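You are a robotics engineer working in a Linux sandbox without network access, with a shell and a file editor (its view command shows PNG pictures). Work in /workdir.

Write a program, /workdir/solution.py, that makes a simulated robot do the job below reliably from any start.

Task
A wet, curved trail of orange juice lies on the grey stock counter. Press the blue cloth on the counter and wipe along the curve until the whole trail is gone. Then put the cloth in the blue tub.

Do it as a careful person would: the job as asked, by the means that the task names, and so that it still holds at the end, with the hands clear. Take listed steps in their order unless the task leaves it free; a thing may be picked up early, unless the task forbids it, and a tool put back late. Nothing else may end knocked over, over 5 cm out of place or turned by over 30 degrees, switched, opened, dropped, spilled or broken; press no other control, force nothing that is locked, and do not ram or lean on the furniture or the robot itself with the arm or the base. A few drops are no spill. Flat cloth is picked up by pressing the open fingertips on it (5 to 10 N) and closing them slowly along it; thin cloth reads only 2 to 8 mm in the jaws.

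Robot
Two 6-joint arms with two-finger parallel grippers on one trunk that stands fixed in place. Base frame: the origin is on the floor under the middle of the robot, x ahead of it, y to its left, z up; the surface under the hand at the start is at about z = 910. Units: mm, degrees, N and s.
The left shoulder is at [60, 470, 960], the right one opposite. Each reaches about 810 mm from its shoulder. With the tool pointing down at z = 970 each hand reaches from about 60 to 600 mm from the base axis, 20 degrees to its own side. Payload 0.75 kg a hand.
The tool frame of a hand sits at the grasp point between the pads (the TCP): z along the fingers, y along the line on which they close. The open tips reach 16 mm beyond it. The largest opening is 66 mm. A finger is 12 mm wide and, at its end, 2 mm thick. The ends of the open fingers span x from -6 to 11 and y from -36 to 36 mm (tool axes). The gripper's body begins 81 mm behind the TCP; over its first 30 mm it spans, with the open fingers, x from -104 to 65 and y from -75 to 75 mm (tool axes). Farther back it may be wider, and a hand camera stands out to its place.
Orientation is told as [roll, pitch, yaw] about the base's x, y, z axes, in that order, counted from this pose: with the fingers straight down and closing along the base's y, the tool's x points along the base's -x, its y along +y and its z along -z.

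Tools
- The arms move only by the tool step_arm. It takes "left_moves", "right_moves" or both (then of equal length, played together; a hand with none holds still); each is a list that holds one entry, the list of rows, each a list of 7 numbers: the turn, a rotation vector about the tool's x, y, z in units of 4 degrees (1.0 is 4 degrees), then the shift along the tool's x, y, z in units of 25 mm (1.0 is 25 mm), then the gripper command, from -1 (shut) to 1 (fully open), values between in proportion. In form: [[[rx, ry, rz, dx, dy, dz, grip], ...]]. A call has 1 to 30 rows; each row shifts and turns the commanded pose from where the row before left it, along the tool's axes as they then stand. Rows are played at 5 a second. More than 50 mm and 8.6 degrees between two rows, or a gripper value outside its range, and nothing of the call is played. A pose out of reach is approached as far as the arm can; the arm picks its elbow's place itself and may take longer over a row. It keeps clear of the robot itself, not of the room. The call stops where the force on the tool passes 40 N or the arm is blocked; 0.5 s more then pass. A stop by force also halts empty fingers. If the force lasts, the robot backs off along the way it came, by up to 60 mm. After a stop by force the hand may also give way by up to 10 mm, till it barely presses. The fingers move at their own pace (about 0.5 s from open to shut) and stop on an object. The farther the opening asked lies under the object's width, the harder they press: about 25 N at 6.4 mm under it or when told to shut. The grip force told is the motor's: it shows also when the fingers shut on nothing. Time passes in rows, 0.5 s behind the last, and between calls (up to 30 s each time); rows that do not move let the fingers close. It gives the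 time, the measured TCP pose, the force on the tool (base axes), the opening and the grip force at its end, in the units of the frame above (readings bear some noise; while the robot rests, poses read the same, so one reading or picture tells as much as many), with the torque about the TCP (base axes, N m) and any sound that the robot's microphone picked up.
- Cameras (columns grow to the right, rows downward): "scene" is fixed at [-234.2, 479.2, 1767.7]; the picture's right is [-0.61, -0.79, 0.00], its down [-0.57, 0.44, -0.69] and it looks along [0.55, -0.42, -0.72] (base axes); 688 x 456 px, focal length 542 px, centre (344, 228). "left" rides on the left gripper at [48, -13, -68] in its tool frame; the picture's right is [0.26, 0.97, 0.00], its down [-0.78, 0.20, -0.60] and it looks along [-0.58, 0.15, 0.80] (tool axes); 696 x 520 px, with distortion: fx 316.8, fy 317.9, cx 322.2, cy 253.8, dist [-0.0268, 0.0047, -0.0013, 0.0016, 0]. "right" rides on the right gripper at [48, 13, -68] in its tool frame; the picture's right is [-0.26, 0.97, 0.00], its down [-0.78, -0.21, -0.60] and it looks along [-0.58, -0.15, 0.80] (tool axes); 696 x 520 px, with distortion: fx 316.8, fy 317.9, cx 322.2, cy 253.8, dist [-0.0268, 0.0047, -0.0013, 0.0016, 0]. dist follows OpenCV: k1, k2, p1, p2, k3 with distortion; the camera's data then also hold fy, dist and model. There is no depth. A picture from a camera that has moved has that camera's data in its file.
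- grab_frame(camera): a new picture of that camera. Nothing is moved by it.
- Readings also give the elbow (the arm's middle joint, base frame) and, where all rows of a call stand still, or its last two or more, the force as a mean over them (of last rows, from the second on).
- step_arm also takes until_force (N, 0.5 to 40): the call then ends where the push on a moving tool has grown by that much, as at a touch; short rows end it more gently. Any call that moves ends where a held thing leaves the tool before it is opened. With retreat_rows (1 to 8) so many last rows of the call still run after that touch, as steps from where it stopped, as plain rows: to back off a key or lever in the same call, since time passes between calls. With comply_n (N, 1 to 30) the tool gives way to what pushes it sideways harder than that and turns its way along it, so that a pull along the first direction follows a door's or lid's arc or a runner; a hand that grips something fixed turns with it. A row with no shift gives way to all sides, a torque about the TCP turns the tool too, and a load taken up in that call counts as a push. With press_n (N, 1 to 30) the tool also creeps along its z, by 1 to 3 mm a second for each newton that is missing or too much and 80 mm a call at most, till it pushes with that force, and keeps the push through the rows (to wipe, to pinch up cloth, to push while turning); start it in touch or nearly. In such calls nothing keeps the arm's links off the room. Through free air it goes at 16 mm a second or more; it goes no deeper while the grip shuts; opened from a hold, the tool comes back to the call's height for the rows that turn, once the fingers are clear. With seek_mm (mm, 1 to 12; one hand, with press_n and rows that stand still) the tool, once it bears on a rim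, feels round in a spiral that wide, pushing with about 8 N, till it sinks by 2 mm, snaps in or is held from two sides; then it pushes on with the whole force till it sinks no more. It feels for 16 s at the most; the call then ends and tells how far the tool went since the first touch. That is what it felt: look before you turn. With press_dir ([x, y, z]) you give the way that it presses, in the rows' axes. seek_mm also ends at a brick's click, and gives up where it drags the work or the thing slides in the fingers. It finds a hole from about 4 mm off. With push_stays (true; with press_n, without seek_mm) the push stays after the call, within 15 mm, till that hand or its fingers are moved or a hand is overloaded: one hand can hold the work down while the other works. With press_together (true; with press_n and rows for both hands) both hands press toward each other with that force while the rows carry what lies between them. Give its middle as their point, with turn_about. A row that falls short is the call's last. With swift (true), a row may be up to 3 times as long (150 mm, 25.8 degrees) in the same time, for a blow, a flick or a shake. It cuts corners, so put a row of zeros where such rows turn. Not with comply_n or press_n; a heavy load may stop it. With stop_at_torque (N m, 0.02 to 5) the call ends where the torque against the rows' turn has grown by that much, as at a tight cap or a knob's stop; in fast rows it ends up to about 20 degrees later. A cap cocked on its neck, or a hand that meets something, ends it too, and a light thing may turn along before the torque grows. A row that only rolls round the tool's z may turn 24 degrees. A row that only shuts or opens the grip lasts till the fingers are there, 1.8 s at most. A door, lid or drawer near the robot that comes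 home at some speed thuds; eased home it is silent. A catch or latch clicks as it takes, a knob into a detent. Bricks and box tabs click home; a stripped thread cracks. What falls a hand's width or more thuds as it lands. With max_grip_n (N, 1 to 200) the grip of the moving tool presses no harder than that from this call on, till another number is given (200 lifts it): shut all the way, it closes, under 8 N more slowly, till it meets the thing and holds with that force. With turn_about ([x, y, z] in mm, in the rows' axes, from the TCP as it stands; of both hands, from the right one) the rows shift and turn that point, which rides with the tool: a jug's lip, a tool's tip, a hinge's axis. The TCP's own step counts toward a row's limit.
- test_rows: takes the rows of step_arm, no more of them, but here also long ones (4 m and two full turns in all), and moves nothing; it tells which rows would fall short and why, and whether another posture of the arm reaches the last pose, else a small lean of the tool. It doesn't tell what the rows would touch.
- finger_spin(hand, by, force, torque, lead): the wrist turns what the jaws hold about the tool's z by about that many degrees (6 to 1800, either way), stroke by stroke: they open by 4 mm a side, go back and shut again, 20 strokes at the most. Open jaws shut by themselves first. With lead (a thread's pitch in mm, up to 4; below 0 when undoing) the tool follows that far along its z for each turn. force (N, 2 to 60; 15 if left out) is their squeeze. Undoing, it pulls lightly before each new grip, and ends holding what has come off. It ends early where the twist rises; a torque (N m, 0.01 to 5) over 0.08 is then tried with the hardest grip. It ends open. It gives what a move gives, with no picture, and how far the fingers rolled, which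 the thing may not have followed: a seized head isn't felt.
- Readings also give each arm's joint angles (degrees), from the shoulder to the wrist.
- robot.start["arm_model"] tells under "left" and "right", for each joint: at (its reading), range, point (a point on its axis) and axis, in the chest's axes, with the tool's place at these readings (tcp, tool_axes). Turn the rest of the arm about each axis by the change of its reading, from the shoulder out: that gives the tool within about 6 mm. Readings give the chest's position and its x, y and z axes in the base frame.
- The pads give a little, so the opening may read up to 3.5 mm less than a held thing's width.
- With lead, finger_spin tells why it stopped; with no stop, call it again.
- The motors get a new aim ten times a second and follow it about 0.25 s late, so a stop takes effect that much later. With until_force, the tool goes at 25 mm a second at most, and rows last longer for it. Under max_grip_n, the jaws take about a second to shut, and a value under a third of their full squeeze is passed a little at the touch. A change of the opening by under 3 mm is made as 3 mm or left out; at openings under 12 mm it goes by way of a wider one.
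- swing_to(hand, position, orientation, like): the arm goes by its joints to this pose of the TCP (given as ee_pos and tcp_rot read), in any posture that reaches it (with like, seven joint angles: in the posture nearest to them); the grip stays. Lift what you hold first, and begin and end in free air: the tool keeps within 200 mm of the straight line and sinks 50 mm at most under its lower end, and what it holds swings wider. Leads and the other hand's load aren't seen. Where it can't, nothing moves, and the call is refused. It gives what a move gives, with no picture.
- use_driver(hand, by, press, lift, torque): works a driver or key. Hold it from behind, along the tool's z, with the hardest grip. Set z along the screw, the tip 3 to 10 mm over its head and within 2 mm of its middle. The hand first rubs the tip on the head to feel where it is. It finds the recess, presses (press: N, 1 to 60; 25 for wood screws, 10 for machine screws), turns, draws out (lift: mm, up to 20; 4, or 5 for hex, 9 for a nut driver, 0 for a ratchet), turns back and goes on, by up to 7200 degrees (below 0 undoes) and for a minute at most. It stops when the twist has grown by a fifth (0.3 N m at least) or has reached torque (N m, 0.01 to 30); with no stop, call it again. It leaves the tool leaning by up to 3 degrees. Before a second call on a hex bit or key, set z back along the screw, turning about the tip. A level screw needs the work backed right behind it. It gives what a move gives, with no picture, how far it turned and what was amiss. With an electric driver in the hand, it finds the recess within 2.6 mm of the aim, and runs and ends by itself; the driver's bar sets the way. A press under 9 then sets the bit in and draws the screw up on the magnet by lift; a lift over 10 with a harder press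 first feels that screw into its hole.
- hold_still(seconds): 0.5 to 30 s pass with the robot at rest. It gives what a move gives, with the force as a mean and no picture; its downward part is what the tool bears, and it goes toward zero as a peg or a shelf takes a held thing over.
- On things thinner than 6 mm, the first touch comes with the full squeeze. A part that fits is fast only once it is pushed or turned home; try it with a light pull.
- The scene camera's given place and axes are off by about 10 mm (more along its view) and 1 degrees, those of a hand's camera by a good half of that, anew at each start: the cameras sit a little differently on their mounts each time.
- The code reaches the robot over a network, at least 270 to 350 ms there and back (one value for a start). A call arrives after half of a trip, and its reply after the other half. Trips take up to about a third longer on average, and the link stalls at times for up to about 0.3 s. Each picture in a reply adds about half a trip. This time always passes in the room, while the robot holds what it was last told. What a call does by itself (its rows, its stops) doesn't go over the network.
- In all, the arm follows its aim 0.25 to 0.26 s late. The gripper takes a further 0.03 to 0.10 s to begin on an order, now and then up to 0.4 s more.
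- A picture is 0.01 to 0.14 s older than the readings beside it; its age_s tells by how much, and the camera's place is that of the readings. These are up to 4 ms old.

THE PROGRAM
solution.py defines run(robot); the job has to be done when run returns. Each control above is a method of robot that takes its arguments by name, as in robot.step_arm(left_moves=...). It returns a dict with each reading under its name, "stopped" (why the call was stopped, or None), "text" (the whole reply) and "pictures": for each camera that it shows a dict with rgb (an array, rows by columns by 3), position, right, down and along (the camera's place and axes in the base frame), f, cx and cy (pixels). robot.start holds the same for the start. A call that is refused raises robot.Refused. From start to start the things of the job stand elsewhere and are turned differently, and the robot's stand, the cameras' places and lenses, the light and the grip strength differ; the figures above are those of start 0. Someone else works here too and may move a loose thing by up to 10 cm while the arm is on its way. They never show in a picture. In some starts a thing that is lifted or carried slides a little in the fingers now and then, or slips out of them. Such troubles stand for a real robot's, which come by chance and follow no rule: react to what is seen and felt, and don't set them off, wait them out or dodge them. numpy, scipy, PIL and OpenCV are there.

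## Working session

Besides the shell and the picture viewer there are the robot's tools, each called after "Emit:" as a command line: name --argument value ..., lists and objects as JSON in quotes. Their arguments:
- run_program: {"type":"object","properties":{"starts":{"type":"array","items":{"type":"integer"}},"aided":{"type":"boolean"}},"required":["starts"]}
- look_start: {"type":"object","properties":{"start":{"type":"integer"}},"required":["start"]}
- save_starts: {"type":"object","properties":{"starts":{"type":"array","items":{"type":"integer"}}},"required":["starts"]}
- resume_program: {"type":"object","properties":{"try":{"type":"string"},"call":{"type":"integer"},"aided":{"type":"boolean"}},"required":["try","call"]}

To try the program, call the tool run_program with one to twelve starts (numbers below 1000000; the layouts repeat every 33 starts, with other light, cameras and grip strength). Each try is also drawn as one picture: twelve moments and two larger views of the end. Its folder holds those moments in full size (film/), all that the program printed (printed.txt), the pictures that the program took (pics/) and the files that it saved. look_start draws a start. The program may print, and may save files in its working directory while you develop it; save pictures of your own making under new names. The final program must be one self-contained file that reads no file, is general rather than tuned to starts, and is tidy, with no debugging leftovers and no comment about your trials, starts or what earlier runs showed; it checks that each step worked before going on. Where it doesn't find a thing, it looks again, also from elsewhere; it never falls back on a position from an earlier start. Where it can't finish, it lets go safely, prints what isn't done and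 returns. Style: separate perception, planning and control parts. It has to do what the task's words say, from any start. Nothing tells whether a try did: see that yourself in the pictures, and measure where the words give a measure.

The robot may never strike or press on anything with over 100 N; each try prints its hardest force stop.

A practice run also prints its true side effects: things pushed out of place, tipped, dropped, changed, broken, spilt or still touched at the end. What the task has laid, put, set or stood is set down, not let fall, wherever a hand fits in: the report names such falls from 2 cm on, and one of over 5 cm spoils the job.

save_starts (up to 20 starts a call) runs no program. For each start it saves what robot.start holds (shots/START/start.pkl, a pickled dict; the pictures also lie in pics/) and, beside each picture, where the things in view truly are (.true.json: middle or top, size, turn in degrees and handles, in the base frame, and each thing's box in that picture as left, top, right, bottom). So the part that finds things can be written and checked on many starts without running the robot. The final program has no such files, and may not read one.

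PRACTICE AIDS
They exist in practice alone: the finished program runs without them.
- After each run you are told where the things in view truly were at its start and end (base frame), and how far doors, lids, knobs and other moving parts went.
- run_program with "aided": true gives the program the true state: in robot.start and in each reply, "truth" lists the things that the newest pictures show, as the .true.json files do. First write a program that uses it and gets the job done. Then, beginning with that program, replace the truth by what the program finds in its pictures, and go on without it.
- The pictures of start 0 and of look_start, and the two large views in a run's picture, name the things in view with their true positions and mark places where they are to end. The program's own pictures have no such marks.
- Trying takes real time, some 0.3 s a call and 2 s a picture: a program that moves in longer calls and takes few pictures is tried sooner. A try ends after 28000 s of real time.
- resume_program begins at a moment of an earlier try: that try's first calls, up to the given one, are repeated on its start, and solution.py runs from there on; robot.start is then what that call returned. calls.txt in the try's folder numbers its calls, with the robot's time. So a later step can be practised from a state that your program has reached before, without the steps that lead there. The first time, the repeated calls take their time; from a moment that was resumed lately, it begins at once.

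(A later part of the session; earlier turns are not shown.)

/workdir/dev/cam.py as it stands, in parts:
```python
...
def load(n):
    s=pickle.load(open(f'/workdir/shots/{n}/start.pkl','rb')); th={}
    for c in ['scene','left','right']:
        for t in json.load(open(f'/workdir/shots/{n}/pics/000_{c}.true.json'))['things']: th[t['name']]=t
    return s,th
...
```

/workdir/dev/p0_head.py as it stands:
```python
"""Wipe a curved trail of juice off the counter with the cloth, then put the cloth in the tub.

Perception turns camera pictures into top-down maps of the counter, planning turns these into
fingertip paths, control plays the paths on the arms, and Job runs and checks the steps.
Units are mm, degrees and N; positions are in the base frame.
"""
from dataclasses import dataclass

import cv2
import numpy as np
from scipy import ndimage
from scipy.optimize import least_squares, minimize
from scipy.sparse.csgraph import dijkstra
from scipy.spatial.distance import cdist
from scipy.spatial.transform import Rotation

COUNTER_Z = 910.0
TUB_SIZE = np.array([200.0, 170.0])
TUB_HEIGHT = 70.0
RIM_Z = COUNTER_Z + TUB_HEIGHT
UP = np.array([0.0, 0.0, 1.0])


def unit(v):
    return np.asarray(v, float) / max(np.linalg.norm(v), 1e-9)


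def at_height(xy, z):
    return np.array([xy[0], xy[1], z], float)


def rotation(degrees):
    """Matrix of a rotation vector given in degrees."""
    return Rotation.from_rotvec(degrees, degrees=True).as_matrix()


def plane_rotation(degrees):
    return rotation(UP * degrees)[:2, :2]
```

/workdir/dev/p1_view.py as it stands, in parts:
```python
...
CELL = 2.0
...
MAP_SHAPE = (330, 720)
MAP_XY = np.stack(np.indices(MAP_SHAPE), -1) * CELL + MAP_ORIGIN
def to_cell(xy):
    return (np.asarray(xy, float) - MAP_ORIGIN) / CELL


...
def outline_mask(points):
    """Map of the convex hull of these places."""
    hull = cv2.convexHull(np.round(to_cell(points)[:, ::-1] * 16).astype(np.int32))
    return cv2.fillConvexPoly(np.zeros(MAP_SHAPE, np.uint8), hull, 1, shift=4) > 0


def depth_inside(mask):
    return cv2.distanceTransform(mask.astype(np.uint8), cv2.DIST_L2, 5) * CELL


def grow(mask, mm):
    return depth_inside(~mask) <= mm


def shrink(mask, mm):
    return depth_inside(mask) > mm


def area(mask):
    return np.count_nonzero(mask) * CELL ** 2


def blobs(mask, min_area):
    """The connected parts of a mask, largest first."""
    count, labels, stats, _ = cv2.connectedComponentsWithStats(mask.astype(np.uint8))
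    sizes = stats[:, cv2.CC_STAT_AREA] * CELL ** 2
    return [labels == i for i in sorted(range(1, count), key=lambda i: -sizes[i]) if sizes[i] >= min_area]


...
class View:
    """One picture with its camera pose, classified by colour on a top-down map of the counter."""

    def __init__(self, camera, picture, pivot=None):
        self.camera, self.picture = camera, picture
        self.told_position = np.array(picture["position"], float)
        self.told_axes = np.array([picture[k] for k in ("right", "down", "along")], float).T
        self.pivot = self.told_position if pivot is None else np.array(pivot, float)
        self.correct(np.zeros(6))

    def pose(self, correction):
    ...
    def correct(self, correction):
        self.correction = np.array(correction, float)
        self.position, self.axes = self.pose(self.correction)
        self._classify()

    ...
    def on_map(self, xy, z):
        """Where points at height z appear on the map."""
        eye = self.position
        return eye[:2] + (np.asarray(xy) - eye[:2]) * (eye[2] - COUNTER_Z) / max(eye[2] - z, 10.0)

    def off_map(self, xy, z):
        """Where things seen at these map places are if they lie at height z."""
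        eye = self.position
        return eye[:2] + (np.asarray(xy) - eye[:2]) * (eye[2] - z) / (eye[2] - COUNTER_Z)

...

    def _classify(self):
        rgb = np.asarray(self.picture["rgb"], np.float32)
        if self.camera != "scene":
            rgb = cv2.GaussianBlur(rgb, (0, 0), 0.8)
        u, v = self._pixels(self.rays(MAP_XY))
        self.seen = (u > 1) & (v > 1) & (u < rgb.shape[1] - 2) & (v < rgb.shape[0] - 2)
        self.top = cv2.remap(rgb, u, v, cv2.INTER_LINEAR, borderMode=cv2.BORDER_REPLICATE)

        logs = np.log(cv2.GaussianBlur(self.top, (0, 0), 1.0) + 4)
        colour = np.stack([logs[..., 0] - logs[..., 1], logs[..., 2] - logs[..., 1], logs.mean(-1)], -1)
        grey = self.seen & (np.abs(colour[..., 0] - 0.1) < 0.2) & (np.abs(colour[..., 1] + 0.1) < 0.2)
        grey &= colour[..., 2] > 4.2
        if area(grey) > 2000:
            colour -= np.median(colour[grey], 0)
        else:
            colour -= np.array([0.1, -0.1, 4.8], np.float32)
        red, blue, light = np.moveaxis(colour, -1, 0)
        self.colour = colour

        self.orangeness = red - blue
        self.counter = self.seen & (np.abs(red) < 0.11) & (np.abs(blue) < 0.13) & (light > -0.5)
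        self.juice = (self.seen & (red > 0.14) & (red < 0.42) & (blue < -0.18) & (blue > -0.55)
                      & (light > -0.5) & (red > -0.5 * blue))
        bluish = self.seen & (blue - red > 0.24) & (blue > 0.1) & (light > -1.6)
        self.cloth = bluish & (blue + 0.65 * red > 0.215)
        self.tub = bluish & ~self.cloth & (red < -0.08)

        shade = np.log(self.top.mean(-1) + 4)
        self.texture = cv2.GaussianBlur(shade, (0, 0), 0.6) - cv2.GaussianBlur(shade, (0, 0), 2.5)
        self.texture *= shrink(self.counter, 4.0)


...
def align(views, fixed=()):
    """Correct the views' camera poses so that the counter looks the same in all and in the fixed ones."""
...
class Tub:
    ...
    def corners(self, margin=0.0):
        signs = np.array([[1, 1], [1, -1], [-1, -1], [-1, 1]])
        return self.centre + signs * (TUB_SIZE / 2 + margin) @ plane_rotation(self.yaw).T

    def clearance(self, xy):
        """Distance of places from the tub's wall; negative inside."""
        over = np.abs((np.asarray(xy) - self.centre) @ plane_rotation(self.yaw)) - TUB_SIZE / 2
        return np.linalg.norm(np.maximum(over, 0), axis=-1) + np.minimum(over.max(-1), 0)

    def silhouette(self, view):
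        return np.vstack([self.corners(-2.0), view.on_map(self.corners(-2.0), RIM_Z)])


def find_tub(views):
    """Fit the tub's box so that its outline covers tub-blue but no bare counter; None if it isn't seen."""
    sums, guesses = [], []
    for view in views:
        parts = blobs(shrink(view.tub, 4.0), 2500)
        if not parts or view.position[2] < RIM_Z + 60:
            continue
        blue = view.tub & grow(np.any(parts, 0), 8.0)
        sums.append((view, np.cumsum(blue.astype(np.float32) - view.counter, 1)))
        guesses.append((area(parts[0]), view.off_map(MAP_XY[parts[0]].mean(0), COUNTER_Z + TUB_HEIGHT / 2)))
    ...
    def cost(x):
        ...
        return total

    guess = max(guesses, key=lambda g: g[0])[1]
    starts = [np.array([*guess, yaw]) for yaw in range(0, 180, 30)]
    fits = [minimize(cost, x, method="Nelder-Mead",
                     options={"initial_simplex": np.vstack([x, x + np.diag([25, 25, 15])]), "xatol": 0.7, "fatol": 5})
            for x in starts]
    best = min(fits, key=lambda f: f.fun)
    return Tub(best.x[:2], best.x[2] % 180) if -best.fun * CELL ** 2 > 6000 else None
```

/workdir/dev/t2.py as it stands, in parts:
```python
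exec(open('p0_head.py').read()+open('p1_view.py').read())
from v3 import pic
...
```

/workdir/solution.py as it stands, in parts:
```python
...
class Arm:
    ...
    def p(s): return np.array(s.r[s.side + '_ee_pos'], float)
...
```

View /workdir/pics/m0.png

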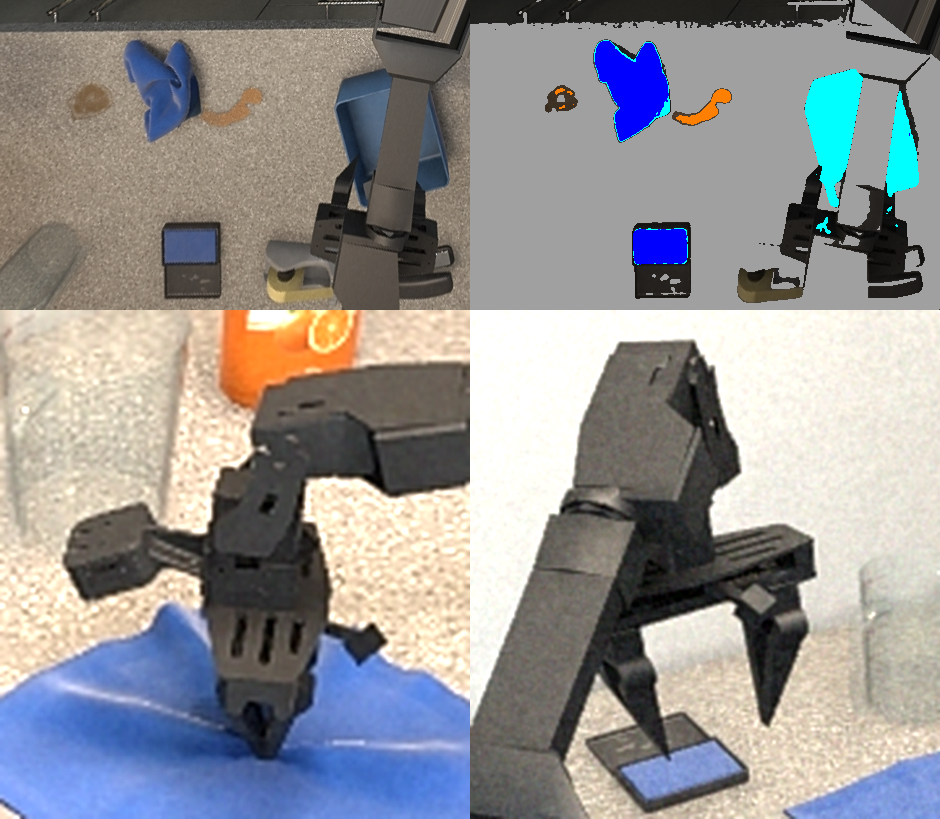

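```bash
cd /workdir/dev; python3 - <<'EOF'
s=open('p1_view.py').read()
s=s.replace('''    def __init__(self, camera, picture, pivot=None):
        self.camera, self.picture = camera, picture
''','''    def __init__(self, camera, picture, pivot=None, limbs=(), correction=(0, 0, 0, 0, 0, 0)):
        self.camera, self.picture, self.limbs = camera, picture, limbs
''').replace('''        self.correct(np.zeros(6))
''','''        self.correct(correction)
''').replace('''        if self.camera != "scene":
            rgb = cv2.GaussianBlur(rgb, (0, 0), 0.8)
''','''        cell_in_pixels = CELL * self.picture["f"] / max(self.position[2] - COUNTER_Z, 50.0)
        rgb = cv2.GaussianBlur(rgb, (0, 0), 0.35 * cell_in_pixels)
''').replace('''    def _classify(self):''','''    def _behind_arms(self):
        hidden = np.zeros(MAP_SHAPE, np.uint8)
        for start, end, radius in self.limbs:
            for point in np.linspace(start, end, 10):
                distance = np.linalg.norm(point - self.position)
                drop = max(self.position[2] - point[2], 50.0)
                size = radius * distance * (self.position[2] - COUNTER_Z) / drop ** 2
                row, column = np.round(to_cell(self.on_map(point[:2], point[2]))).astype(int)
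                cv2.circle(hidden, (int(column), int(row)), int(size / CELL), 1, -1)
        return hidden > 0

    def _classify(self):''').replace('''        self.colour = colour

        self.orangeness = red - blue
        self.counter = self.seen & (np.abs(red) < 0.11) & (np.abs(blue) < 0.13) & (light > -0.5)
        self.juice = (self.seen & (red > 0.14) & (red < 0.42) & (blue < -0.18) & (blue > -0.55)
                      & (light > -0.5) & (red > -0.5 * blue))
''','''
        self.orangeness = red - blue
        lit = self.seen & (light > -0.5)
        self.counter = lit & (np.abs(red) < 0.11) & (np.abs(blue) < 0.13)
        self.counter &= ~self._behind_arms() | shrink(light > -0.15, 4.0)
        self.warm = lit & (red > -0.45 * blue) & (red < 0.42) & (blue < 0) & (blue > -0.55)
        self.juice = self.warm & (self.orangeness > 0.36)
''')
s=s.replace('''def find_tub(views):
    """Fit the tub's box so that its outline covers tub-blue but no bare counter; None if it isn't seen."""''','''def find_tub(views, earlier=None):
    """Fit the tub's box so that its outline covers tub-blue but no bare counter; None if it isn't seen.

    An earlier fit is kept for as long as it explains the views about as well.
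    """''').replace('''    return Tub(best.x[:2], best.x[2] % 180) if -best.fun * CELL ** 2 > 6000 else None
''','''    if earlier is not None and (cost([*earlier.centre, earlier.yaw]) - best.fun) * CELL ** 2 < 700 * len(sums):
        return earlier
    return Tub(best.x[:2], best.x[2] % 180) if -best.fun * CELL ** 2 > 6000 else None
''')
s+='''def bare_counter(views):
    return np.any([shrink(view.counter, 3.0) for view in views], 0)


@dataclass
class Cloth:
    mask: np.ndarray

    @property
    def centre(self):
        return MAP_XY[self.mask].mean(0)

    @property
    def lies_flat(self):
        return area(self.mask) > 60000

    def has_moved(self, views):
        return area(shrink(self.mask, 12.0) & bare_counter(views)) > 0.03 * area(self.mask)


def find_cloth(views):
    """The largest cloth-blue patch, with the pieces that something in front has cut off from it."""
    bare = bare_counter(views)
    blue = np.any([view.cloth for view in views], 0) & ~bare
    parts = blobs(grow(shrink(blue, 3.0), 3.0), 600)
    if not parts or area(parts[0]) < 5000:
        return None
    mask = parts[0]
    for part in parts[1:]:
        bridge = outline_mask(MAP_XY[mask | part]) & ~outline_mask(MAP_XY[mask]) & ~part
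        if area(bridge & bare) <= 0.25 * area(bridge) and cdist(MAP_XY[part][::20], MAP_XY[mask][::50]).min() < 150:
            mask = mask | part
    mask = ndimage.binary_fill_holes(outline_mask(MAP_XY[mask]) & ~bare)
    return Cloth(mask) if area(mask) > 9000 else None


def find_trail(views):
    """Map of the juice: the largest flat orange patch amid bare counter, with the drops next to it."""
    bare = bare_counter(views)
    orange = np.any([view.juice for view in views], 0) & ~bare
    parts = [part for part in blobs(grow(shrink(orange, 2.0), 2.0), 60)
             if bare[grow(part, 16.0) & ~grow(part, 8.0)].mean() > 0.45]
    if not parts or area(parts[0]) < 1200:
        return None
    near = grow(parts[0], 40.0)
    return np.any([part for part in parts if (part & near).any()], 0)


def find_residue(views, trail, tub):
    """Juice still seen on and around the trail's place, and the share of that place which is in view."""
    around = grow(trail, 35.0) & (tub.clearance(MAP_XY) > -4)
    residue, visible = np.zeros(MAP_SHAPE, bool), np.zeros(MAP_SHAPE, bool)
    for view in views:
        weight = view.counter.astype(np.float32)
        background = (cv2.GaussianBlur(view.orangeness * weight, (0, 0), 15)
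                      / (cv2.GaussianBlur(weight, (0, 0), 15) + 1e-4))
        residue |= view.warm & (view.orangeness - background > 0.12) & (view.orangeness > 0.08)
        visible |= view.counter | view.juice
    spots = blobs(residue & around, 40)
    open_part = trail & (tub.clearance(MAP_XY) > 8)
    return (np.any(spots, 0) if spots else None), visible[open_part].mean()


def centre_line(mask, start_near):
    """Points along the middle of a thin patch, from the end that is nearer to start_near."""
    points = MAP_XY[mask]
    points = points[::max(1, len(points) // 400)]
    gaps = cdist(points, points)
    graph = np.where(gaps < 10, gaps, 3 * gaps)
    along = dijkstra(graph, indices=np.argmax(dijkstra(graph, indices=0)))
    slices = (along // 12).astype(int)
    line = np.array([points[slices == i].mean(0) for i in np.unique(slices)])
    line[1:-1] = (line[:-2] + 2 * line[1:-1] + line[2:]) / 4
    return line if np.linalg.norm(line[0] - start_near) < np.linalg.norm(line[-1] - start_near) else line[::-1]


def cloth_outside(view, tub):
    """Area of cloth in the tub and area that hangs out of it, as seen from above."""
    gap = tub.clearance(view.off_map(MAP_XY, RIM_Z))
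    within = outline_mask(tub.silhouette(view)) & (gap < 6)
    parts = [part for part in blobs(shrink(view.cloth, 2.0), 300) if (part & within).any()]
    cloth = np.any(parts, 0) if parts else np.zeros(MAP_SHAPE, bool)
    return area(cloth & within), area(cloth & ~within)


class Eyes:
    """Takes pictures and ties them all to one frame by the counter's texture."""

    def __init__(self, robot, arms):
        self.robot, self.arms = robot, arms
        self.references = []
        self.scene_correction = np.zeros(6)

    def view(self, camera, reading):
        picture = reading["pictures"][camera]
        if camera != "scene":
            return View(camera, picture, pivot=self.arms[camera].tcp)
        limbs = [limb for arm in self.arms.values() for limb in arm.limbs()]
        return View(camera, picture, limbs=limbs, correction=self.scene_correction)

    def calibrate(self, views):
        """Align these views with each other and keep them as references for later ones."""
        align(views)
        self.references = list(views)
        self.scene_correction = next(v.correction for v in views if v.camera == "scene")

    def look(self, *cameras):
        views = [self.view(camera, self.robot.grab_frame(camera=camera)) for camera in cameras]
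        for view in views:
            if view.camera != "scene":
                align([view], self.references)
        return views


'''
open('p1_view.py','w').write(s)
EOF
cat > p2_plan.py <<'EOF'
# ======================================================================================
# Planning
# ======================================================================================

FINGERTIP = 16.0
TOOL_DOWN = np.diag([-1.0, 1.0, -1.0])
TOUCH_Z = COUNTER_Z + 4.0
FULL_OPENING = 66.0
PINCH_MARGIN = 45.0


@dataclass
class Pose:
    """Where the fingertips are, with the tool's axes as columns."""
    tip: np.ndarray
    axes: np.ndarray

    @property
    def tcp(self):
        return self.tip - FINGERTIP * self.axes[:, 2]

    def raised(self, mm):
        return Pose(self.tip + mm * UP, self.axes)


def hand_points(opening):
    """Points on the fingers, the camera and the gripper's body, from the fingertips, in tool axes."""
    fingers = [[x * (9 + 0.17 * back), y * (opening / 2 + 4 + min(0.55 * back, 38)), -back]
               for back in np.linspace(0, 90, 10) for x in (-1, 0, 1) for y in (-1, 0, 1)]
    camera = [[x, y, -73] for x in (36, 60) for y in (-25, 0, 25)]
    body = [[x, y, -97] for x in (-104, -50, 0, 65) for y in (-75, -25, 25, 75)]
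    return np.array(fingers + camera + body, float)


class Planner:
    """Chooses poses and paths that one arm reaches without touching the tub."""

    def __init__(self, model, chest, camera_place, camera_axes):
        shoulder, elbow, wrist = (np.array(model["point"][i], float) for i in (1, 3, 5))
        self.shoulder = shoulder + chest
        self.upper, self.fore = np.linalg.norm(elbow - shoulder), np.linalg.norm(wrist - elbow)
        self.hand = np.linalg.norm(model["tcp"] - wrist) + FINGERTIP
        self.max_bend = model["range"][5][1] - 6.0
        self.camera_place = camera_place
        self.free_sight = unit(camera_axes[:, 2] - 0.35 * camera_axes[:, 1])

    def axes(self, xy, tilt, yaw=None):
        """Fingers down, their tips leaning away from the shoulder by tilt."""
        out = unit(xy[:2] - self.shoulder[:2])
        yaw = np.degrees(np.arctan2(out[1], out[0])) if yaw is None else yaw
        return rotation(tilt * np.array([out[1], -out[0], 0.0])) @ rotation(yaw * UP) @ TOOL_DOWN

    def effort(self, pose, tilt):
        """Grows with the tilt and as the arm nears full stretch; infinite out of reach."""
        wrist = pose.tip - self.hand * pose.axes[:, 2] - self.shoulder
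        span = np.linalg.norm(wrist)
        stretch = span / (self.upper + self.fore)
        if not 0.3 < stretch < 0.96:
            return np.inf
        fold = np.arccos((self.fore ** 2 + span ** 2 - self.upper ** 2) / (2 * self.fore * span))
        if np.degrees(np.arcsin(wrist[2] / span) - fold) + 90 - tilt > self.max_bend:
            return np.inf
        return abs(tilt) / 30 + 40 * max(stretch - 0.9, 0.0)

    @staticmethod
    def clears(pose, tub, opening):
        points = pose.tip + hand_points(opening) @ pose.axes.T
        low = points[points[:, 2] < RIM_Z + 10]
        if tub is None or not len(low):
            return True
        gap = tub.clearance(low[:, :2])
        return gap.min() > 12 or gap.max() < -12

    def pose(self, tip, tub=None, opening=0.0, yaw=None):
        """The easiest pose with the fingertips there, or None."""
        max_tilt = np.interp(tip[2] - COUNTER_Z, [20, 150], [32, 65])
        options = []
        for tilt in np.arange(-20, max_tilt + 1, 2):
            pose = Pose(np.array(tip, float), self.axes(tip, tilt, yaw))
            options.append((self.effort(pose, tilt), pose))
        options.sort(key=lambda option: option[0])
        return next((pose for effort, pose in options if effort < np.inf and self.clears(pose, tub, opening)), None)

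    def pose_near(self, tip, tub=None, opening=0.0, yaw=None):
        """As pose, but drawn in toward the shoulder as far as the reach asks for."""
        inward = at_height(unit(self.shoulder[:2] - tip[:2]), 0.0)
        poses = (self.pose(tip + inward * mm, tub, opening, yaw) for mm in range(0, 400, 10))
        return next((pose for pose in poses if pose is not None), None)

    def viewpoint(self, xy, height):
        """A pose whose camera sees this place past the fingers from that high above the counter."""
        options = []
        for tilt in range(0, 50, 3):
            axes = self.axes(xy, tilt, yaw=0.0)
            sight = axes @ self.free_sight
            camera = at_height(xy, COUNTER_Z) + sight * height / sight[2]
            pose = Pose(camera + axes @ (FINGERTIP * UP - self.camera_place), axes)
            options.append((self.effort(pose, tilt), pose))
        effort, pose = min(options, key=lambda option: option[0])
        return pose if effort < np.inf else None

    def pinch(self, cloth, near, tub):
        """The reachable pose on the cloth that is closest to this place, with both fingertips well on it."""
        depth = depth_inside(cloth.mask)
        places = MAP_XY[::4, ::4][depth[::4, ::4] >= min(PINCH_MARGIN, 0.7 * depth.max())]
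        for xy in places[np.argsort(np.linalg.norm(places - near, axis=1))]:
            if np.linalg.norm(xy - self.shoulder[:2]) < self.upper + self.fore + self.hand / 2:
                pose = self.pose(at_height(xy, TOUCH_Z), tub, FULL_OPENING)
                if pose is not None:
                    return pose
        return None

    def stroke(self, line, tub):
        """Poses along a line on the counter, bent aside at the tub and cut off where the reach ends."""
        poses = []
        for xy in line:
            away = unit([tub.clearance(xy + step) - tub.clearance(xy - step) for step in np.eye(2)])
            tries = (at_height(xy + away * mm, TOUCH_Z) for mm in range(0, 100, 4))
            tips = [tip for tip in tries if tub.clearance(tip[:2]) > 0]
            if self.pose(at_height(xy, TOUCH_Z)) is None:
                break
            pose = next((p for p in (self.pose(tip, tub) for tip in tips) if p is not None), None)
            if pose is None:
                break
            poses.append(pose)
        return poses


def resample(line, step):
    line = np.asarray(line, float)
    run = np.concatenate([[0], np.cumsum(np.linalg.norm(np.diff(line, axis=0), axis=1))])
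    marks = np.linspace(0, run[-1], int(run[-1] / step) + 2)
    return np.stack([np.interp(marks, run, column) for column in line.T], -1)


def wiping_line(start, curve, overrun=30.0):
    """From the pinch to the curve, along it, and a little past its end."""
    line = np.vstack([start, curve])
    heading = unit(line[-1] - line[max(len(line) - 5, 0)])
    return resample(np.vstack([line, line[-1] + overrun * heading]), 10.0)


def hanging_length(cloth, xy):
    """How far the cloth will hang below a pinch at this place."""
    farthest = np.linalg.norm(MAP_XY[cloth.mask] - xy, axis=1).max()
    return farthest if cloth.lies_flat else max(farthest, 260.0)


EOF
cat > p3_ctl.py <<'EOF'
# ======================================================================================
# Control
# ======================================================================================

ROW_MM, ROW_DEGREES, MAX_ROWS = 25.0, 4.0, 30
PRESS_N = 7.0
PRESS_SINK = 12.0
EMPTY_WIDTH = 1.5


class Setback(Exception):
    """A step didn't work; it may be tried again."""


class Arm:
    """Plays poses on one arm and keeps track of what it was last told."""

    def __init__(self, robot, side):
        self.robot, self.side, self.reading = robot, side, robot.start
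        self.aim, self.grip = self.pose, 1.0
        picture, axes = robot.start["pictures"][side], self.pose.axes
        camera_axes = np.array([picture[k] for k in ("right", "down", "along")], float).T
        self.planner = Planner(robot.start["arm_model"][side], np.array(robot.start["chest position"], float),
                               axes.T @ (picture["position"] - self.tcp), axes.T @ camera_axes)

    @property
    def tcp(self):
        return np.array(self.reading[self.side + "_ee_pos"], float)

    @property
    def pose(self):
        axes = Rotation.from_euler("xyz", self.reading[self.side + "_tcp_rot"], degrees=True).as_matrix() @ TOOL_DOWN
        return Pose(self.tcp + FINGERTIP * axes[:, 2], axes)

    @property
    def holds(self):
        return self.grip == -1.0 and self.reading[self.side + "_gripper_width"] > EMPTY_WIDTH

    def limbs(self):
        """The arm as thick lines: start, end, radius."""
        pose, elbow = self.pose, np.array(self.reading[self.side + "_elbow"], float)
        x, y, z = pose.axes.T
        wrist, palm = pose.tip - self.planner.hand * z, pose.tip - 115 * z
        return [(self.planner.shoulder, elbow, 50), (elbow, wrist, 50), (wrist, palm, 45),
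                (palm - 60 * y, palm + 60 * y, 35), (palm, palm - 85 * x, 35)]

    def _rows(self, poses, speed):
        rows = []
        for goal in poses:
            start = self.aim
            turn = Rotation.from_matrix(start.axes.T @ goal.axes).as_rotvec(degrees=True)
            count = int(max(np.linalg.norm(goal.tip - start.tip) / (0.2 * speed), np.linalg.norm(turn) / 5) + 0.99)
            for i in range(1, count + 1):
                pose = Pose(start.tip + (goal.tip - start.tip) * i / count, start.axes @ rotation(turn * i / count))
                shift = self.aim.axes.T @ (pose.tcp - self.aim.tcp)
                rows.append([*(turn / count / ROW_DEGREES), *(shift / ROW_MM), self.grip])
                self.aim = pose
        return rows

    def _still(self, count):
        return [[0.0] * 6 + [self.grip]] * count

    def _play(self, rows, press=False):
        held = self.holds
        for first in range(0, len(rows), MAX_ROWS):
            options = {"press_n": PRESS_N, "press_dir": (-self.pose.axes[2]).tolist()} if press else {}
            moves = [[[float(v) for v in row] for row in rows[first:first + MAX_ROWS]]]
            try:
                self.reading = self.robot.step_arm(**{self.side + "_moves": moves}, **options)
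                trouble = self.reading["stopped"]
            except self.robot.Refused as refusal:
                trouble = str(refusal)
            if not trouble and held and self.grip == -1.0 and not self.holds:
                trouble = "the cloth slipped out"
            if trouble:
                self.aim = self.pose
                raise Setback(f"{self.side} arm: {trouble}")
        if press:
            self.aim = Pose(at_height(self.aim.tip, self.pose.tip[2] - PRESS_SINK), self.aim.axes)

    def move(self, *poses, speed=150.0, tolerance=12.0):
        """Through free air along these poses; what the arm then lacks of the last one is made up for."""
        if any(pose is None for pose in poses):
            raise Setback(f"{self.side} arm: a pose is out of reach")
        self._play(self._rows(poses, speed) + self._still(1))
        for _ in range(2):
            if np.linalg.norm(self.pose.tip - poses[-1].tip) <= tolerance:
                break
            self.aim = Pose(self.aim.tip + 0.8 * (self.pose.tip - self.aim.tip), self.aim.axes)
            self._play(self._rows(poses[-1:], speed / 2) + self._still(1))

    def wait(self, seconds):
        self._play(self._still(int(5 * seconds)))

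    def press_down(self):
        """Sink until the fingertips bear on what lies on the counter."""
        for _ in range(4):
            height = self.pose.tip[2]
            self._play(self._still(8), press=True)
            if height - self.pose.tip[2] < 3 or self.pose.tip[2] < TOUCH_Z + 5:
                break
        if not -15 < self.pose.tip[2] - TOUCH_Z < 35:
            raise Setback(f"{self.side} arm: the fingertips didn't come to rest on the counter")

    def slide(self, poses, speed=55.0):
        """Along these poses while pressing down."""
        level = [Pose(at_height(pose.tip, self.aim.tip[2]), pose.axes) for pose in poses]
        self._play(self._rows(level, speed) + self._still(1), press=True)

    def pinch(self):
        """Close slowly along the cloth while pressing on it."""
        rows = [[0.0] * 6 + [grip] for grip in np.linspace(self.grip, -1.0, 11)[1:]]
        self.grip = -1.0
        self._play(rows + self._still(2), press=True)
        if not self.holds:
            raise Setback(f"{self.side} arm: the pinch caught no cloth")

    def open(self, width=FULL_OPENING):
        self.grip = 2 * width / FULL_OPENING - 1
        self._play(self._still(2))


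EOF
cat > p4_job.py <<'EOF'
# ======================================================================================
# The job
# ======================================================================================

TRAVEL_Z = COUNTER_Z + 170.0
RELEASE_Z = COUNTER_Z + 32.0
RELEASE_OPENING = 30.0
MAX_STEPS = 24


class Job:
    """Runs the steps in order and checks each one by camera or by the grip."""

    def __init__(self, robot):
        self.robot = robot
        self.arms = {side: Arm(robot, side) for side in ("left", "right")}
        self.eyes = Eyes(robot, self.arms)
        self.trail = self.tub = self.cloth = None
        self.unwiped = None
        self.hang = 0.0
        self.clean = self.stowed = False

    def run(self):
        for _ in range(MAX_STEPS):
            try:
                if self.trail is None or self.tub is None:
                    self.survey()
                elif self.unwiped is not None:
                    self.wipe()
                elif not self.stowed:
                    self.put_away()
                else:
                    break
            except Setback as setback:
                print(f"Setback: {setback}")
                self.back_off()

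    # ---- moving about

    def nearest_arm(self, xy):
        return min(self.arms.values(), key=lambda arm: np.linalg.norm(arm.planner.shoulder[:2] - xy))

    def other(self, arm):
        return next(other for other in self.arms.values() if other is not arm)

    def travel(self, arm, goal, **options):
        """To a pose by a way that stays above the things on the counter."""
        way = []
        if goal is not None and np.linalg.norm(goal.tip[:2] - arm.aim.tip[:2]) > 40:
            for end in (arm.aim, goal):
                if end.tip[2] < RIM_Z + 40:
                    way.append(arm.planner.pose_near(at_height(end.tip, RIM_Z + 50)))
        arm.move(*way, goal, **options)

    def park(self, arm):
        rest = arm.planner.shoulder + np.array([240.0, 0.0, 190.0])
        if np.linalg.norm(arm.pose.tip - rest) > 60:
            self.travel(arm, arm.planner.pose(rest), speed=200.0, tolerance=30.0)

    def let_go(self, arm):
        """Open the fingers where they are and lift them clear."""
        arm.open(RELEASE_OPENING)
        if arm.pose.tip[2] < RIM_Z + 50:
            arm.move(Pose(at_height(arm.aim.tip, arm.pose.tip[2] + 25), arm.aim.axes),
                     Pose(at_height(arm.aim.tip, RIM_Z + 20), arm.aim.axes),
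                     arm.planner.pose_near(at_height(arm.aim.tip, RIM_Z + 70)), speed=100.0, tolerance=30.0)
        arm.open()

    def back_off(self):
        """Set down whatever is held and leave both hands open and clear of the counter."""
        for arm in self.arms.values():
            try:
                if arm.holds and arm.pose.tip[2] > RELEASE_Z + 20:
                    arm.move(arm.planner.pose_near(at_height(arm.pose.tip, RELEASE_Z), self.tub), speed=70.0)
            except Setback as setback:
                print(f"Setback: {setback}")
            try:
                if arm.grip < 1.0 or arm.pose.tip[2] < RIM_Z:
                    self.let_go(arm)
            except Setback as setback:
                print(f"Setback: {setback}")

    # ---- looking

    def look_at(self, xy, height=300.0, arm=None):
        """Scene and hand views of a place; the scene view alone if no hand gets it into sight."""
        arm = arm or self.nearest_arm(xy)
        pose = arm.planner.viewpoint(xy, height)
        if pose is None:
            return self.eyes.look("scene")
        if not self.other(arm).holds:
            self.park(self.other(arm))
        self.travel(arm, pose, speed=200.0, tolerance=30.0)
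        return self.eyes.look("scene", arm.side)

    def search(self, find, views):
        """Apply find to the views; failing that, to views taken all along the counter."""
        found = find(views)
        left, right = (self.arms[side].planner.shoulder[:2] for side in ("left", "right"))
        for share in (0.45, 0.65, 0.2, 0.9, 0.0):
            if found is not None:
                break
            views = self.look_at(left + share * (right - left) + [350.0, 0.0], 340.0)
            found = find(views)
        return found, views

    def survey(self):
        """Find the tub and the trail, and calibrate the cameras on the way."""
        views = [self.eyes.view(camera, self.robot.start) for camera in ("scene", "left", "right")]
        self.eyes.calibrate(views)
        tub, _ = self.search(find_tub, views)
        trail, _ = self.search(find_trail, views)
        if tub is None or trail is None:
            raise Setback("the tub wasn't found" if tub is None else "no trail of juice was found")
        stower = self.nearest_arm(tub.centre)
        at_tub = self.look_at(tub.centre, 330.0)
        at_trail = self.look_at(MAP_XY[trail].mean(0), 280.0, stower)
        self.eyes.calibrate(views + at_tub[1:] + at_trail[1:])
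        for view in (at_tub[0], at_trail[0]):
            view.correct(self.eyes.scene_correction)
        self.tub = find_tub(at_tub + at_trail)
        self.trail = self.unwiped = find_trail(views + at_tub + at_trail)
        self.cloth = find_cloth(views + at_tub + at_trail)

    def update_tub(self, views):
        """Refit the tub; tells whether it has moved."""
        tub = find_tub(views, self.tub) or self.tub
        moved, self.tub = tub is not self.tub, tub
        return moved

    def locate_cloth(self, near):
        views = self.look_at(near, 330.0, self.nearest_arm(self.tub.centre))
        self.cloth, views = self.search(find_cloth, views)
        if self.cloth is None:
            raise Setback("the cloth wasn't found")
        self.update_tub(views)

    # ---- the steps

    def take(self, arm, pose):
        """Pinch the cloth at this pose, unless a last look shows that something has moved."""
        self.park(self.other(arm))
        self.travel(arm, arm.planner.pose_near(at_height(pose.tip, RIM_Z + 30)))
        views = self.eyes.look("scene", arm.side)
        if self.update_tub(views) or self.cloth.has_moved(views):
            self.cloth = find_cloth(views)
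            raise Setback("something has been moved")
        arm.move(pose.raised(15.0 if self.cloth.lies_flat else 30.0), speed=100.0)
        arm.press_down()
        arm.pinch()

    def plan_wipe(self, curve):
        """The arm, the pinch and the stroke that wipe the most of the curve; the tub's arm if it can do all."""
        stower = self.nearest_arm(self.tub.centre)
        plans = []
        for arm in (stower, self.other(stower)):
            pinch = arm.planner.pinch(self.cloth, curve[0], self.tub)
            if pinch is None:
                continue
            stroke = arm.planner.stroke(wiping_line(pinch.tip[:2], curve), self.tub)
            covered = cdist(curve, [pose.tip[:2] for pose in stroke or [pinch]]).min(1) < 40
            if covered.all():
                return arm, pinch, stroke
            plans.append((covered.sum(), arm, pinch, stroke))
        if not plans:
            raise Setback("the cloth is out of reach")
        return max(plans, key=lambda plan: plan[0])[1:]

    def wipe(self):
        """Pinch the cloth at the edge that leads, and rub it along the curve, back, and along it again."""
        if self.cloth is None:
            self.locate_cloth(MAP_XY[self.unwiped].mean(0))
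        curve = centre_line(self.unwiped, self.cloth.centre)
        arm, pinch, stroke = self.plan_wipe(curve)
        self.take(arm, pinch)
        self.cloth = None
        arm.slide(stroke)
        on_curve = stroke[int(np.argmin([np.linalg.norm(pose.tip[:2] - curve[0]) for pose in stroke])):]
        arm.slide(on_curve[::-1])
        arm.slide(on_curve)
        self.let_go(arm)
        missed = self.unwiped & (depth_inside(~outline_mask(np.array([pose.tip[:2] for pose in stroke]))) > 60)
        self.unwiped = missed if area(missed) > 100 else None

    def put_away(self):
        """Lift the cloth by its middle, see that the trail is gone, and lower the cloth into the tub."""
        arm = self.nearest_arm(self.tub.centre)
        self.locate_cloth(MAP_XY[self.trail].mean(0) if self.cloth is None else self.cloth.centre)
        pinch = arm.planner.pinch(self.cloth, self.cloth.centre, self.tub)
        if pinch is None:
            raise Setback("the cloth is out of reach")
        height = RIM_Z + min(hanging_length(self.cloth, pinch.tip[:2]), 300.0) + 15
        self.take(arm, pinch)
        self.cloth = None
        arm.move(*[arm.planner.pose_near(at_height(pinch.tip, z)) for z in np.linspace(TOUCH_Z + 30, height, 5)],
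                 speed=110.0)
        yaw = (self.tub.yaw - 90 + 90) % 180 - 90
        for _ in range(3):
            arm.move(arm.planner.pose(at_height(self.tub.centre, height)), speed=110.0)
            views = self.eyes.look("scene", arm.side)
            if not self.update_tub(views):
                break
        residue, visible = find_residue(views[:1], self.trail, self.tub)
        print("residue", None if residue is None else area(residue), visible)
        arm.move(*[arm.planner.pose(at_height(self.tub.centre, z), self.tub, RELEASE_OPENING)
                   for z in np.linspace(height, RELEASE_Z, 8)], speed=60.0, tolerance=40.0)
        self.let_go(arm)
        views = self.look_at(self.tub.centre, 330.0)
        self.update_tub(views)
        print("in tub", cloth_outside(views[-1], self.tub))
        views = self.look_at(MAP_XY[self.trail].mean(0), 280.0, arm)
        residue, visible = find_residue(views, self.trail, self.tub)
        print("residue", None if residue is None else area(residue), visible)
        self.stowed = True


def run(robot):
    Job(robot).run()
EOF
cat > dbg.py <<'EOF'


# ---------------- development logging
np.set_printoptions(precision=0, suppress=True, linewidth=250)
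import pickle as _pk
_op = Arm._play
def _play(self, rows, press=False):
    try: _op(self, rows, press)
    finally:
        r, k = self.reading, self.side
        tilt = np.degrees(np.arccos(-self.pose.axes[2, 2]))
        print(f"  t={r['t']:.0f} {k[0]} n={len(rows)} {'P' if press else ' '} tip={self.pose.tip} aim={self.aim.tip} tilt={tilt:.0f} F={np.array(r[k+'_contact_force'])} w={r[k+'_gripper_width']}")
Arm._play = _play
_ol = Eyes.look
_n = [0]
def _look(self, *c):
    vs = _ol(self, *c)
    for v in vs:
        _n[0] += 1
        _pk.dump(dict(camera=v.camera, picture=dict(v.picture), pivot=v.pivot, limbs=v.limbs, correction=v.correction), open(f'view{_n[0]:02d}.pkl', 'wb'))
    print('  look', _n[0], [(v.camera, np.round(v.correction, 0)) for v in vs])
    return vs
Eyes.look = _look
def _wrap(name):
    f = getattr(Job, name)
    def g(self, *a, **k):
        try: return f(self, *a, **k)
        finally: print(f'# {name}: tub', self.tub and (self.tub.centre, round(self.tub.yaw)), 'cloth', self.cloth and (self.cloth.centre, area(self.cloth.mask)), 'trail', None if self.trail is None else area(self.trail))
    setattr(Job, name, g)
for _m in ('survey', 'update_tub', 'locate_cloth'): _wrap(_m)
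EOF
cat > build.sh <<'EOF'
cd /workdir/dev; cat p0_head.py p1_view.py p2_plan.py p3_ctl.py p4_job.py > core.py
if [ "$1" = final ]; then cp core.py ../solution.py; else cat core.py dbg.py $1 > ../solution.py; fi
EOF
sh build.sh
cat > t3.py <<'EOF'
from core import *
import cam,time
np.set_printoptions(precision=0, suppress=True, linewidth=200)
class Rb: pass
ims=[]
for n in range(20):
    s,th=cam.load(n); rb=Rb(); rb.start=s; J=Job(rb); t0=time.time()
    V=[J.eyes.view(c,s) for c in ['scene','left','right']]; J.eyes.calibrate(V)
    J.tub=find_tub(V); tr=find_trail(V); J.cloth=find_cloth(V)
    curve=centre_line(tr,J.cloth.centre); arm,pinch,stroke=J.plan_wipe(curve)
    tl=lambda p:round(np.degrees(np.arccos(-p.axes[2,2])))
    print(n,area(tr),area(J.cloth.mask),J.cloth.centre-th['microfibre cloth']['centre'][:2],arm.side,pinch.tip,tl(pinch),len(stroke),stroke[-1].tip,[tl(p) for p in stroke[::4]],'gap',round(J.tub.clearance(MAP_XY[tr]).min()),[None if p is None else (p.tip,tl(p)) for p in (J.arms['left'].planner.viewpoint(J.tub.centre,330),J.arms['left'].planner.viewpoint(curve.mean(0),280))],round(time.time()-t0,1))
    o=V[0].top.copy(); o[~V[0].counter]*=.6; o[J.cloth.mask]+=(0,40,40); o[tr]=(255,128,0); o=np.clip(o,0,255).astype('u1')
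    c=lambda P:np.round(to_cell(P)[:,::-1]).astype('i4')
    cv2.polylines(o,[c(J.tub.corners())],True,(255,0,0)); cv2.polylines(o,[c(np.array([p.tip[:2] for p in stroke]))],False,(0,255,0))
    ims.append(o[30:290,110:620])
cv2.imwrite('../pics/m0.png',np.vstack([np.hstack(ims[i:i+4]) for i in range(0,20,4)])[...,::-1])
EOF
python3 t3.py
```

```text
0 4936.0 85500.0 [ 8. -1.] left [368. -72. 914.] 28 32 [328. 185. 914.] [28, 18, 8, 2, 2, 0, 0, 0] gap 163 [(array([ 344.,  424., 1156.]), 0), (array([ 305.,  115., 1112.]), 12)] 0.8/workdir/dev/t3.py:11: RuntimeWarning: invalid value encountered in arccos
  tl=lambda p:round(np.degrees(np.arccos(-p.axes[2,2])))
Traceback (most recent call last):
  File "/workdir/dev/t3.py", line 12, in <module>
    print(n,area(tr),area(J.cloth.mask),J.cloth.centre-th['microfibre cloth']['centre'][:2],arm.side,pinch.tip,tl(pinch),len(stroke),stroke[-1].tip,[tl(p) for p in stroke[::4]],'gap',round(J.tub.clearance(MAP_XY[tr]).min()),[None if p is None else (p.tip,tl(p)) for p in (J.arms['left'].planner.viewpoint(J.tub.centre,330),J.arms['left'].planner.viewpoint(curve.mean(0),280))],round(time.time()-t0,1))
                                                                                                                                                     ~~^^^
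  File "/workdir/dev/t3.py", line 11, in <lambda>
    tl=lambda p:round(np.degrees(np.arccos(-p.axes[2,2])))
                ~~~~~^^^^^^^^^^^^^^^^^^^^^^^^^^^^^^^^^^^^^
ValueError: cannot convert float NaN to integer
```

View /workdir/pics/m0.png

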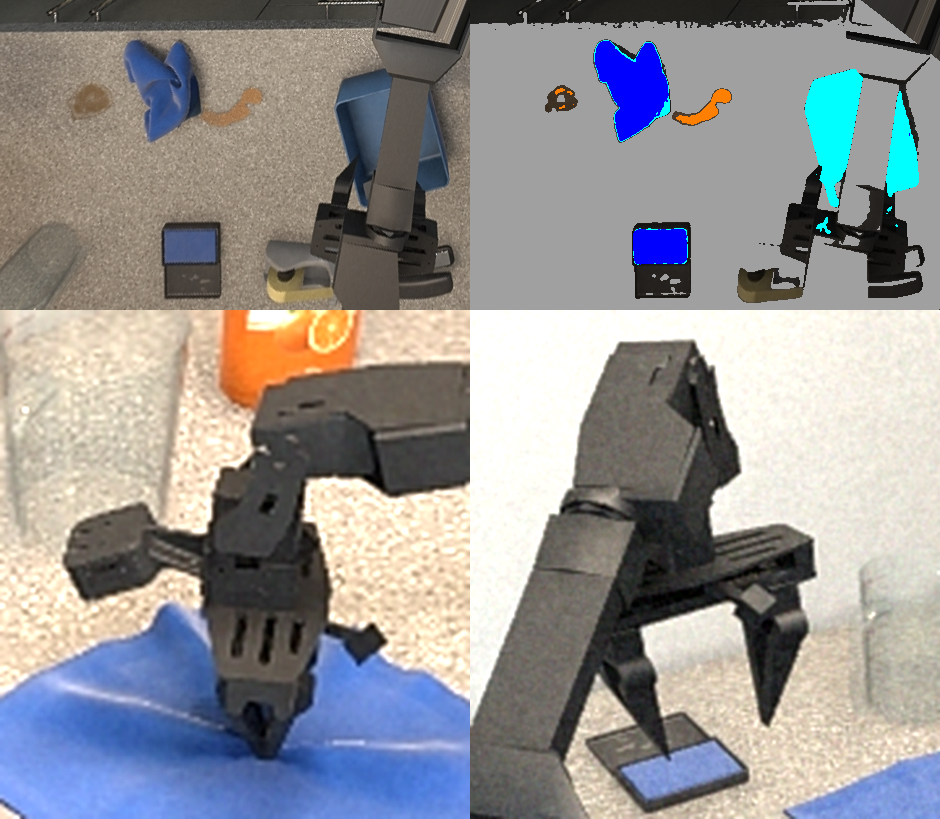

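```bash
cd /workdir/dev; sed -i 's/np.arccos(-p.axes\[2,2\])/np.arccos(min(1,-p.axes[2,2]))/' t3.py; sed -i 's/np.arccos(-self.pose.axes\[2, 2\])/np.arccos(min(1, -self.pose.axes[2, 2]))/' dbg.py; python3 t3.py | sed 's/array//g'
```

```text
0 4936.0 85500.0 [ 8. -1.] left [368. -72. 914.] 28 32 [328. 185. 914.] [28, 18, 8, 2, 2, 0, 0, 0] gap 163 [(([ 344.,  424., 1156.]), 0), (([ 305.,  115., 1112.]), 12)] 0.8
1 4788.0 73516.0 [-7.  3.] left [352. -32. 914.] 16 32 [331. 233. 914.] [16, 8, 0, 0, 0, 0, 0, 0] gap 254 [(([ 297.,  545., 1155.]), 0), (([ 320.,  141., 1108.]), 6)] 0.7
2 4868.0 78892.0 [2. 0.] left [344. -32. 914.] 16 33 [327. 231. 914.] [16, 8, 0, 0, 0, 0, 0, 0, 0] gap 193 [(([ 296.,  499., 1155.]), 0), (([ 316.,  142., 1108.]), 6)] 0.7
3 4564.0 82444.0 [-0.  1.] left [344. -24. 914.] 14 32 [337. 239. 914.] [14, 6, 0, 0, 0, 0, 0, 0] gap 148 [(([ 414.,  429., 1161.]), 6), (([ 318.,  145., 1109.]), 6)] 0.7
4 4900.0 78228.0 [  8. -12.] left [344. -40. 914.] 18 32 [323. 221. 914.] [18, 8, 0, 0, 0, 0, 0, 0] gap 151 [(([ 404.,  408., 1158.]), 3), (([ 315.,  132., 1109.]), 6)] 0.6
5 5156.0 82176.0 [1. 2.] left [344. -24. 914.] 14 33 [304. 235. 914.] [14, 6, 0, 0, 0, 4, 20, 32, 32] gap -6 [(([ 356.,  308., 1156.]), 0), (([ 315.,  149., 1109.]), 6)] 0.8
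6 4908.0 83572.0 [-1. -6.] left [352. -32. 914.] 16 33 [333. 233. 914.] [16, 8, 0, 0, 0, 0, 0, 0, 0] gap 68 [(([ 380.,  351., 1156.]), 0), (([ 319.,  141., 1109.]), 6)] 0.6
7 4772.0 82272.0 [-4. -4.] left [392. -32. 914.] 22 32 [377. 232. 914.] [22, 14, 6, 0, 2, 0, 0, 0] gap 202 [(([ 411.,  507., 1158.]), 3), (([ 355.,  147., 1111.]), 9)] 0.6
8 4860.0 79576.0 [ 5. -3.] left [344. -32. 914.] 16 32 [329. 230. 914.] [16, 8, 0, 0, 0, 0, 0, 0] gap 79 [(([ 362.,  399., 1155.]), 0), (([ 318.,  140., 1108.]), 6)] 0.6
9 4672.0 74996.0 [ 3. -6.] left [360. -32. 914.] 18 32 [332. 233. 914.] [18, 10, 0, 0, 0, 0, 0, 0] gap 218 [(([ 422.,  475., 1161.]), 6), (([ 323.,  141., 1109.]), 6)] 0.6
10 4872.0 82628.0 [5. 3.] left [352. -72. 914.] 26 32 [327. 186. 914.] [26, 16, 8, 2, 2, 0, 0, 0] gap 98 [(([ 296.,  381., 1156.]), 0), (([ 302.,  113., 1112.]), 12)] 0.6
11 4840.0 82360.0 [-0.  5.] left [400. -24. 914.] 22 32 [382. 236. 914.] [22, 14, 6, 0, 2, 0, 0, 0] gap 102 [(([ 445.,  391., 1167.]), 12), (([ 359.,  153., 1111.]), 9)] 0.7
12 4808.0 82940.0 [ 7. -6.] left [352. -32. 914.] 16 32 [328. 225. 914.] [16, 8, 0, 0, 0, 0, 0, 0] gap 214 [(([ 425.,  475., 1161.]), 6), (([ 323.,  140., 1109.]), 6)] 0.6
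13 4840.0 77312.0 [ 2. -7.] left [336. -40. 914.] 16 33 [319. 225. 914.] [16, 8, 0, 0, 0, 0, 0, 0, 0] gap 107 [(([ 364.,  424., 1156.]), 0), (([ 312.,  136., 1109.]), 6)] 0.7
14 4816.0 82952.0 [ 6. -5.] left [352. -32. 914.] 16 32 [331. 228. 914.] [16, 8, 0, 0, 0, 0, 0, 0] gap 48 [(([ 393.,  339., 1160.]), 6), (([ 323.,  141., 1109.]), 6)] 0.7
15 4824.0 79996.0 [ 7. -6.] left [352. -32. 914.] 16 33 [334. 233. 914.] [16, 8, 0, 0, 0, 0, 0, 0, 0] gap 116 [(([ 361.,  410., 1155.]), 0), (([ 325.,  142., 1108.]), 6)] 0.7
16 4836.0 81780.0 [ 5. -2.] left [352. -32. 914.] 16 33 [330. 233. 914.] [16, 8, 0, 0, 0, 0, 0, 0, 4] gap 70 [(([ 320.,  374., 1156.]), 0), (([ 321.,  146., 1109.]), 6)] 0.6
17 4980.0 84976.0 [-1. -5.] left [344. -80. 914.] 26 32 [327. 182. 914.] [26, 18, 10, 2, 2, 0, 0, 0] gap 68 [(([ 396.,  313., 1160.]), 6), (([ 303.,  112., 1112.]), 12)] 0.7
18 4868.0 82408.0 [-5.  6.] right [ 544. -360.  914.] 0 33 [ 726. -600.  914.] [0, 2, 8, 16, 22, 30, 32, 32, 32] gap 801 [(([ 426.,  388., 1164.]), 9), None] 0.7
19 4836.0 81692.0 [-4. -6.] left [344. -32. 914.] 16 32 [332. 232. 914.] [16, 8, 0, 0, 0, 0, 0, 0] gap 182 [(([ 290.,  468., 1156.]), 0), (([ 318.,  140., 1109.]), 6)] 0.7
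```

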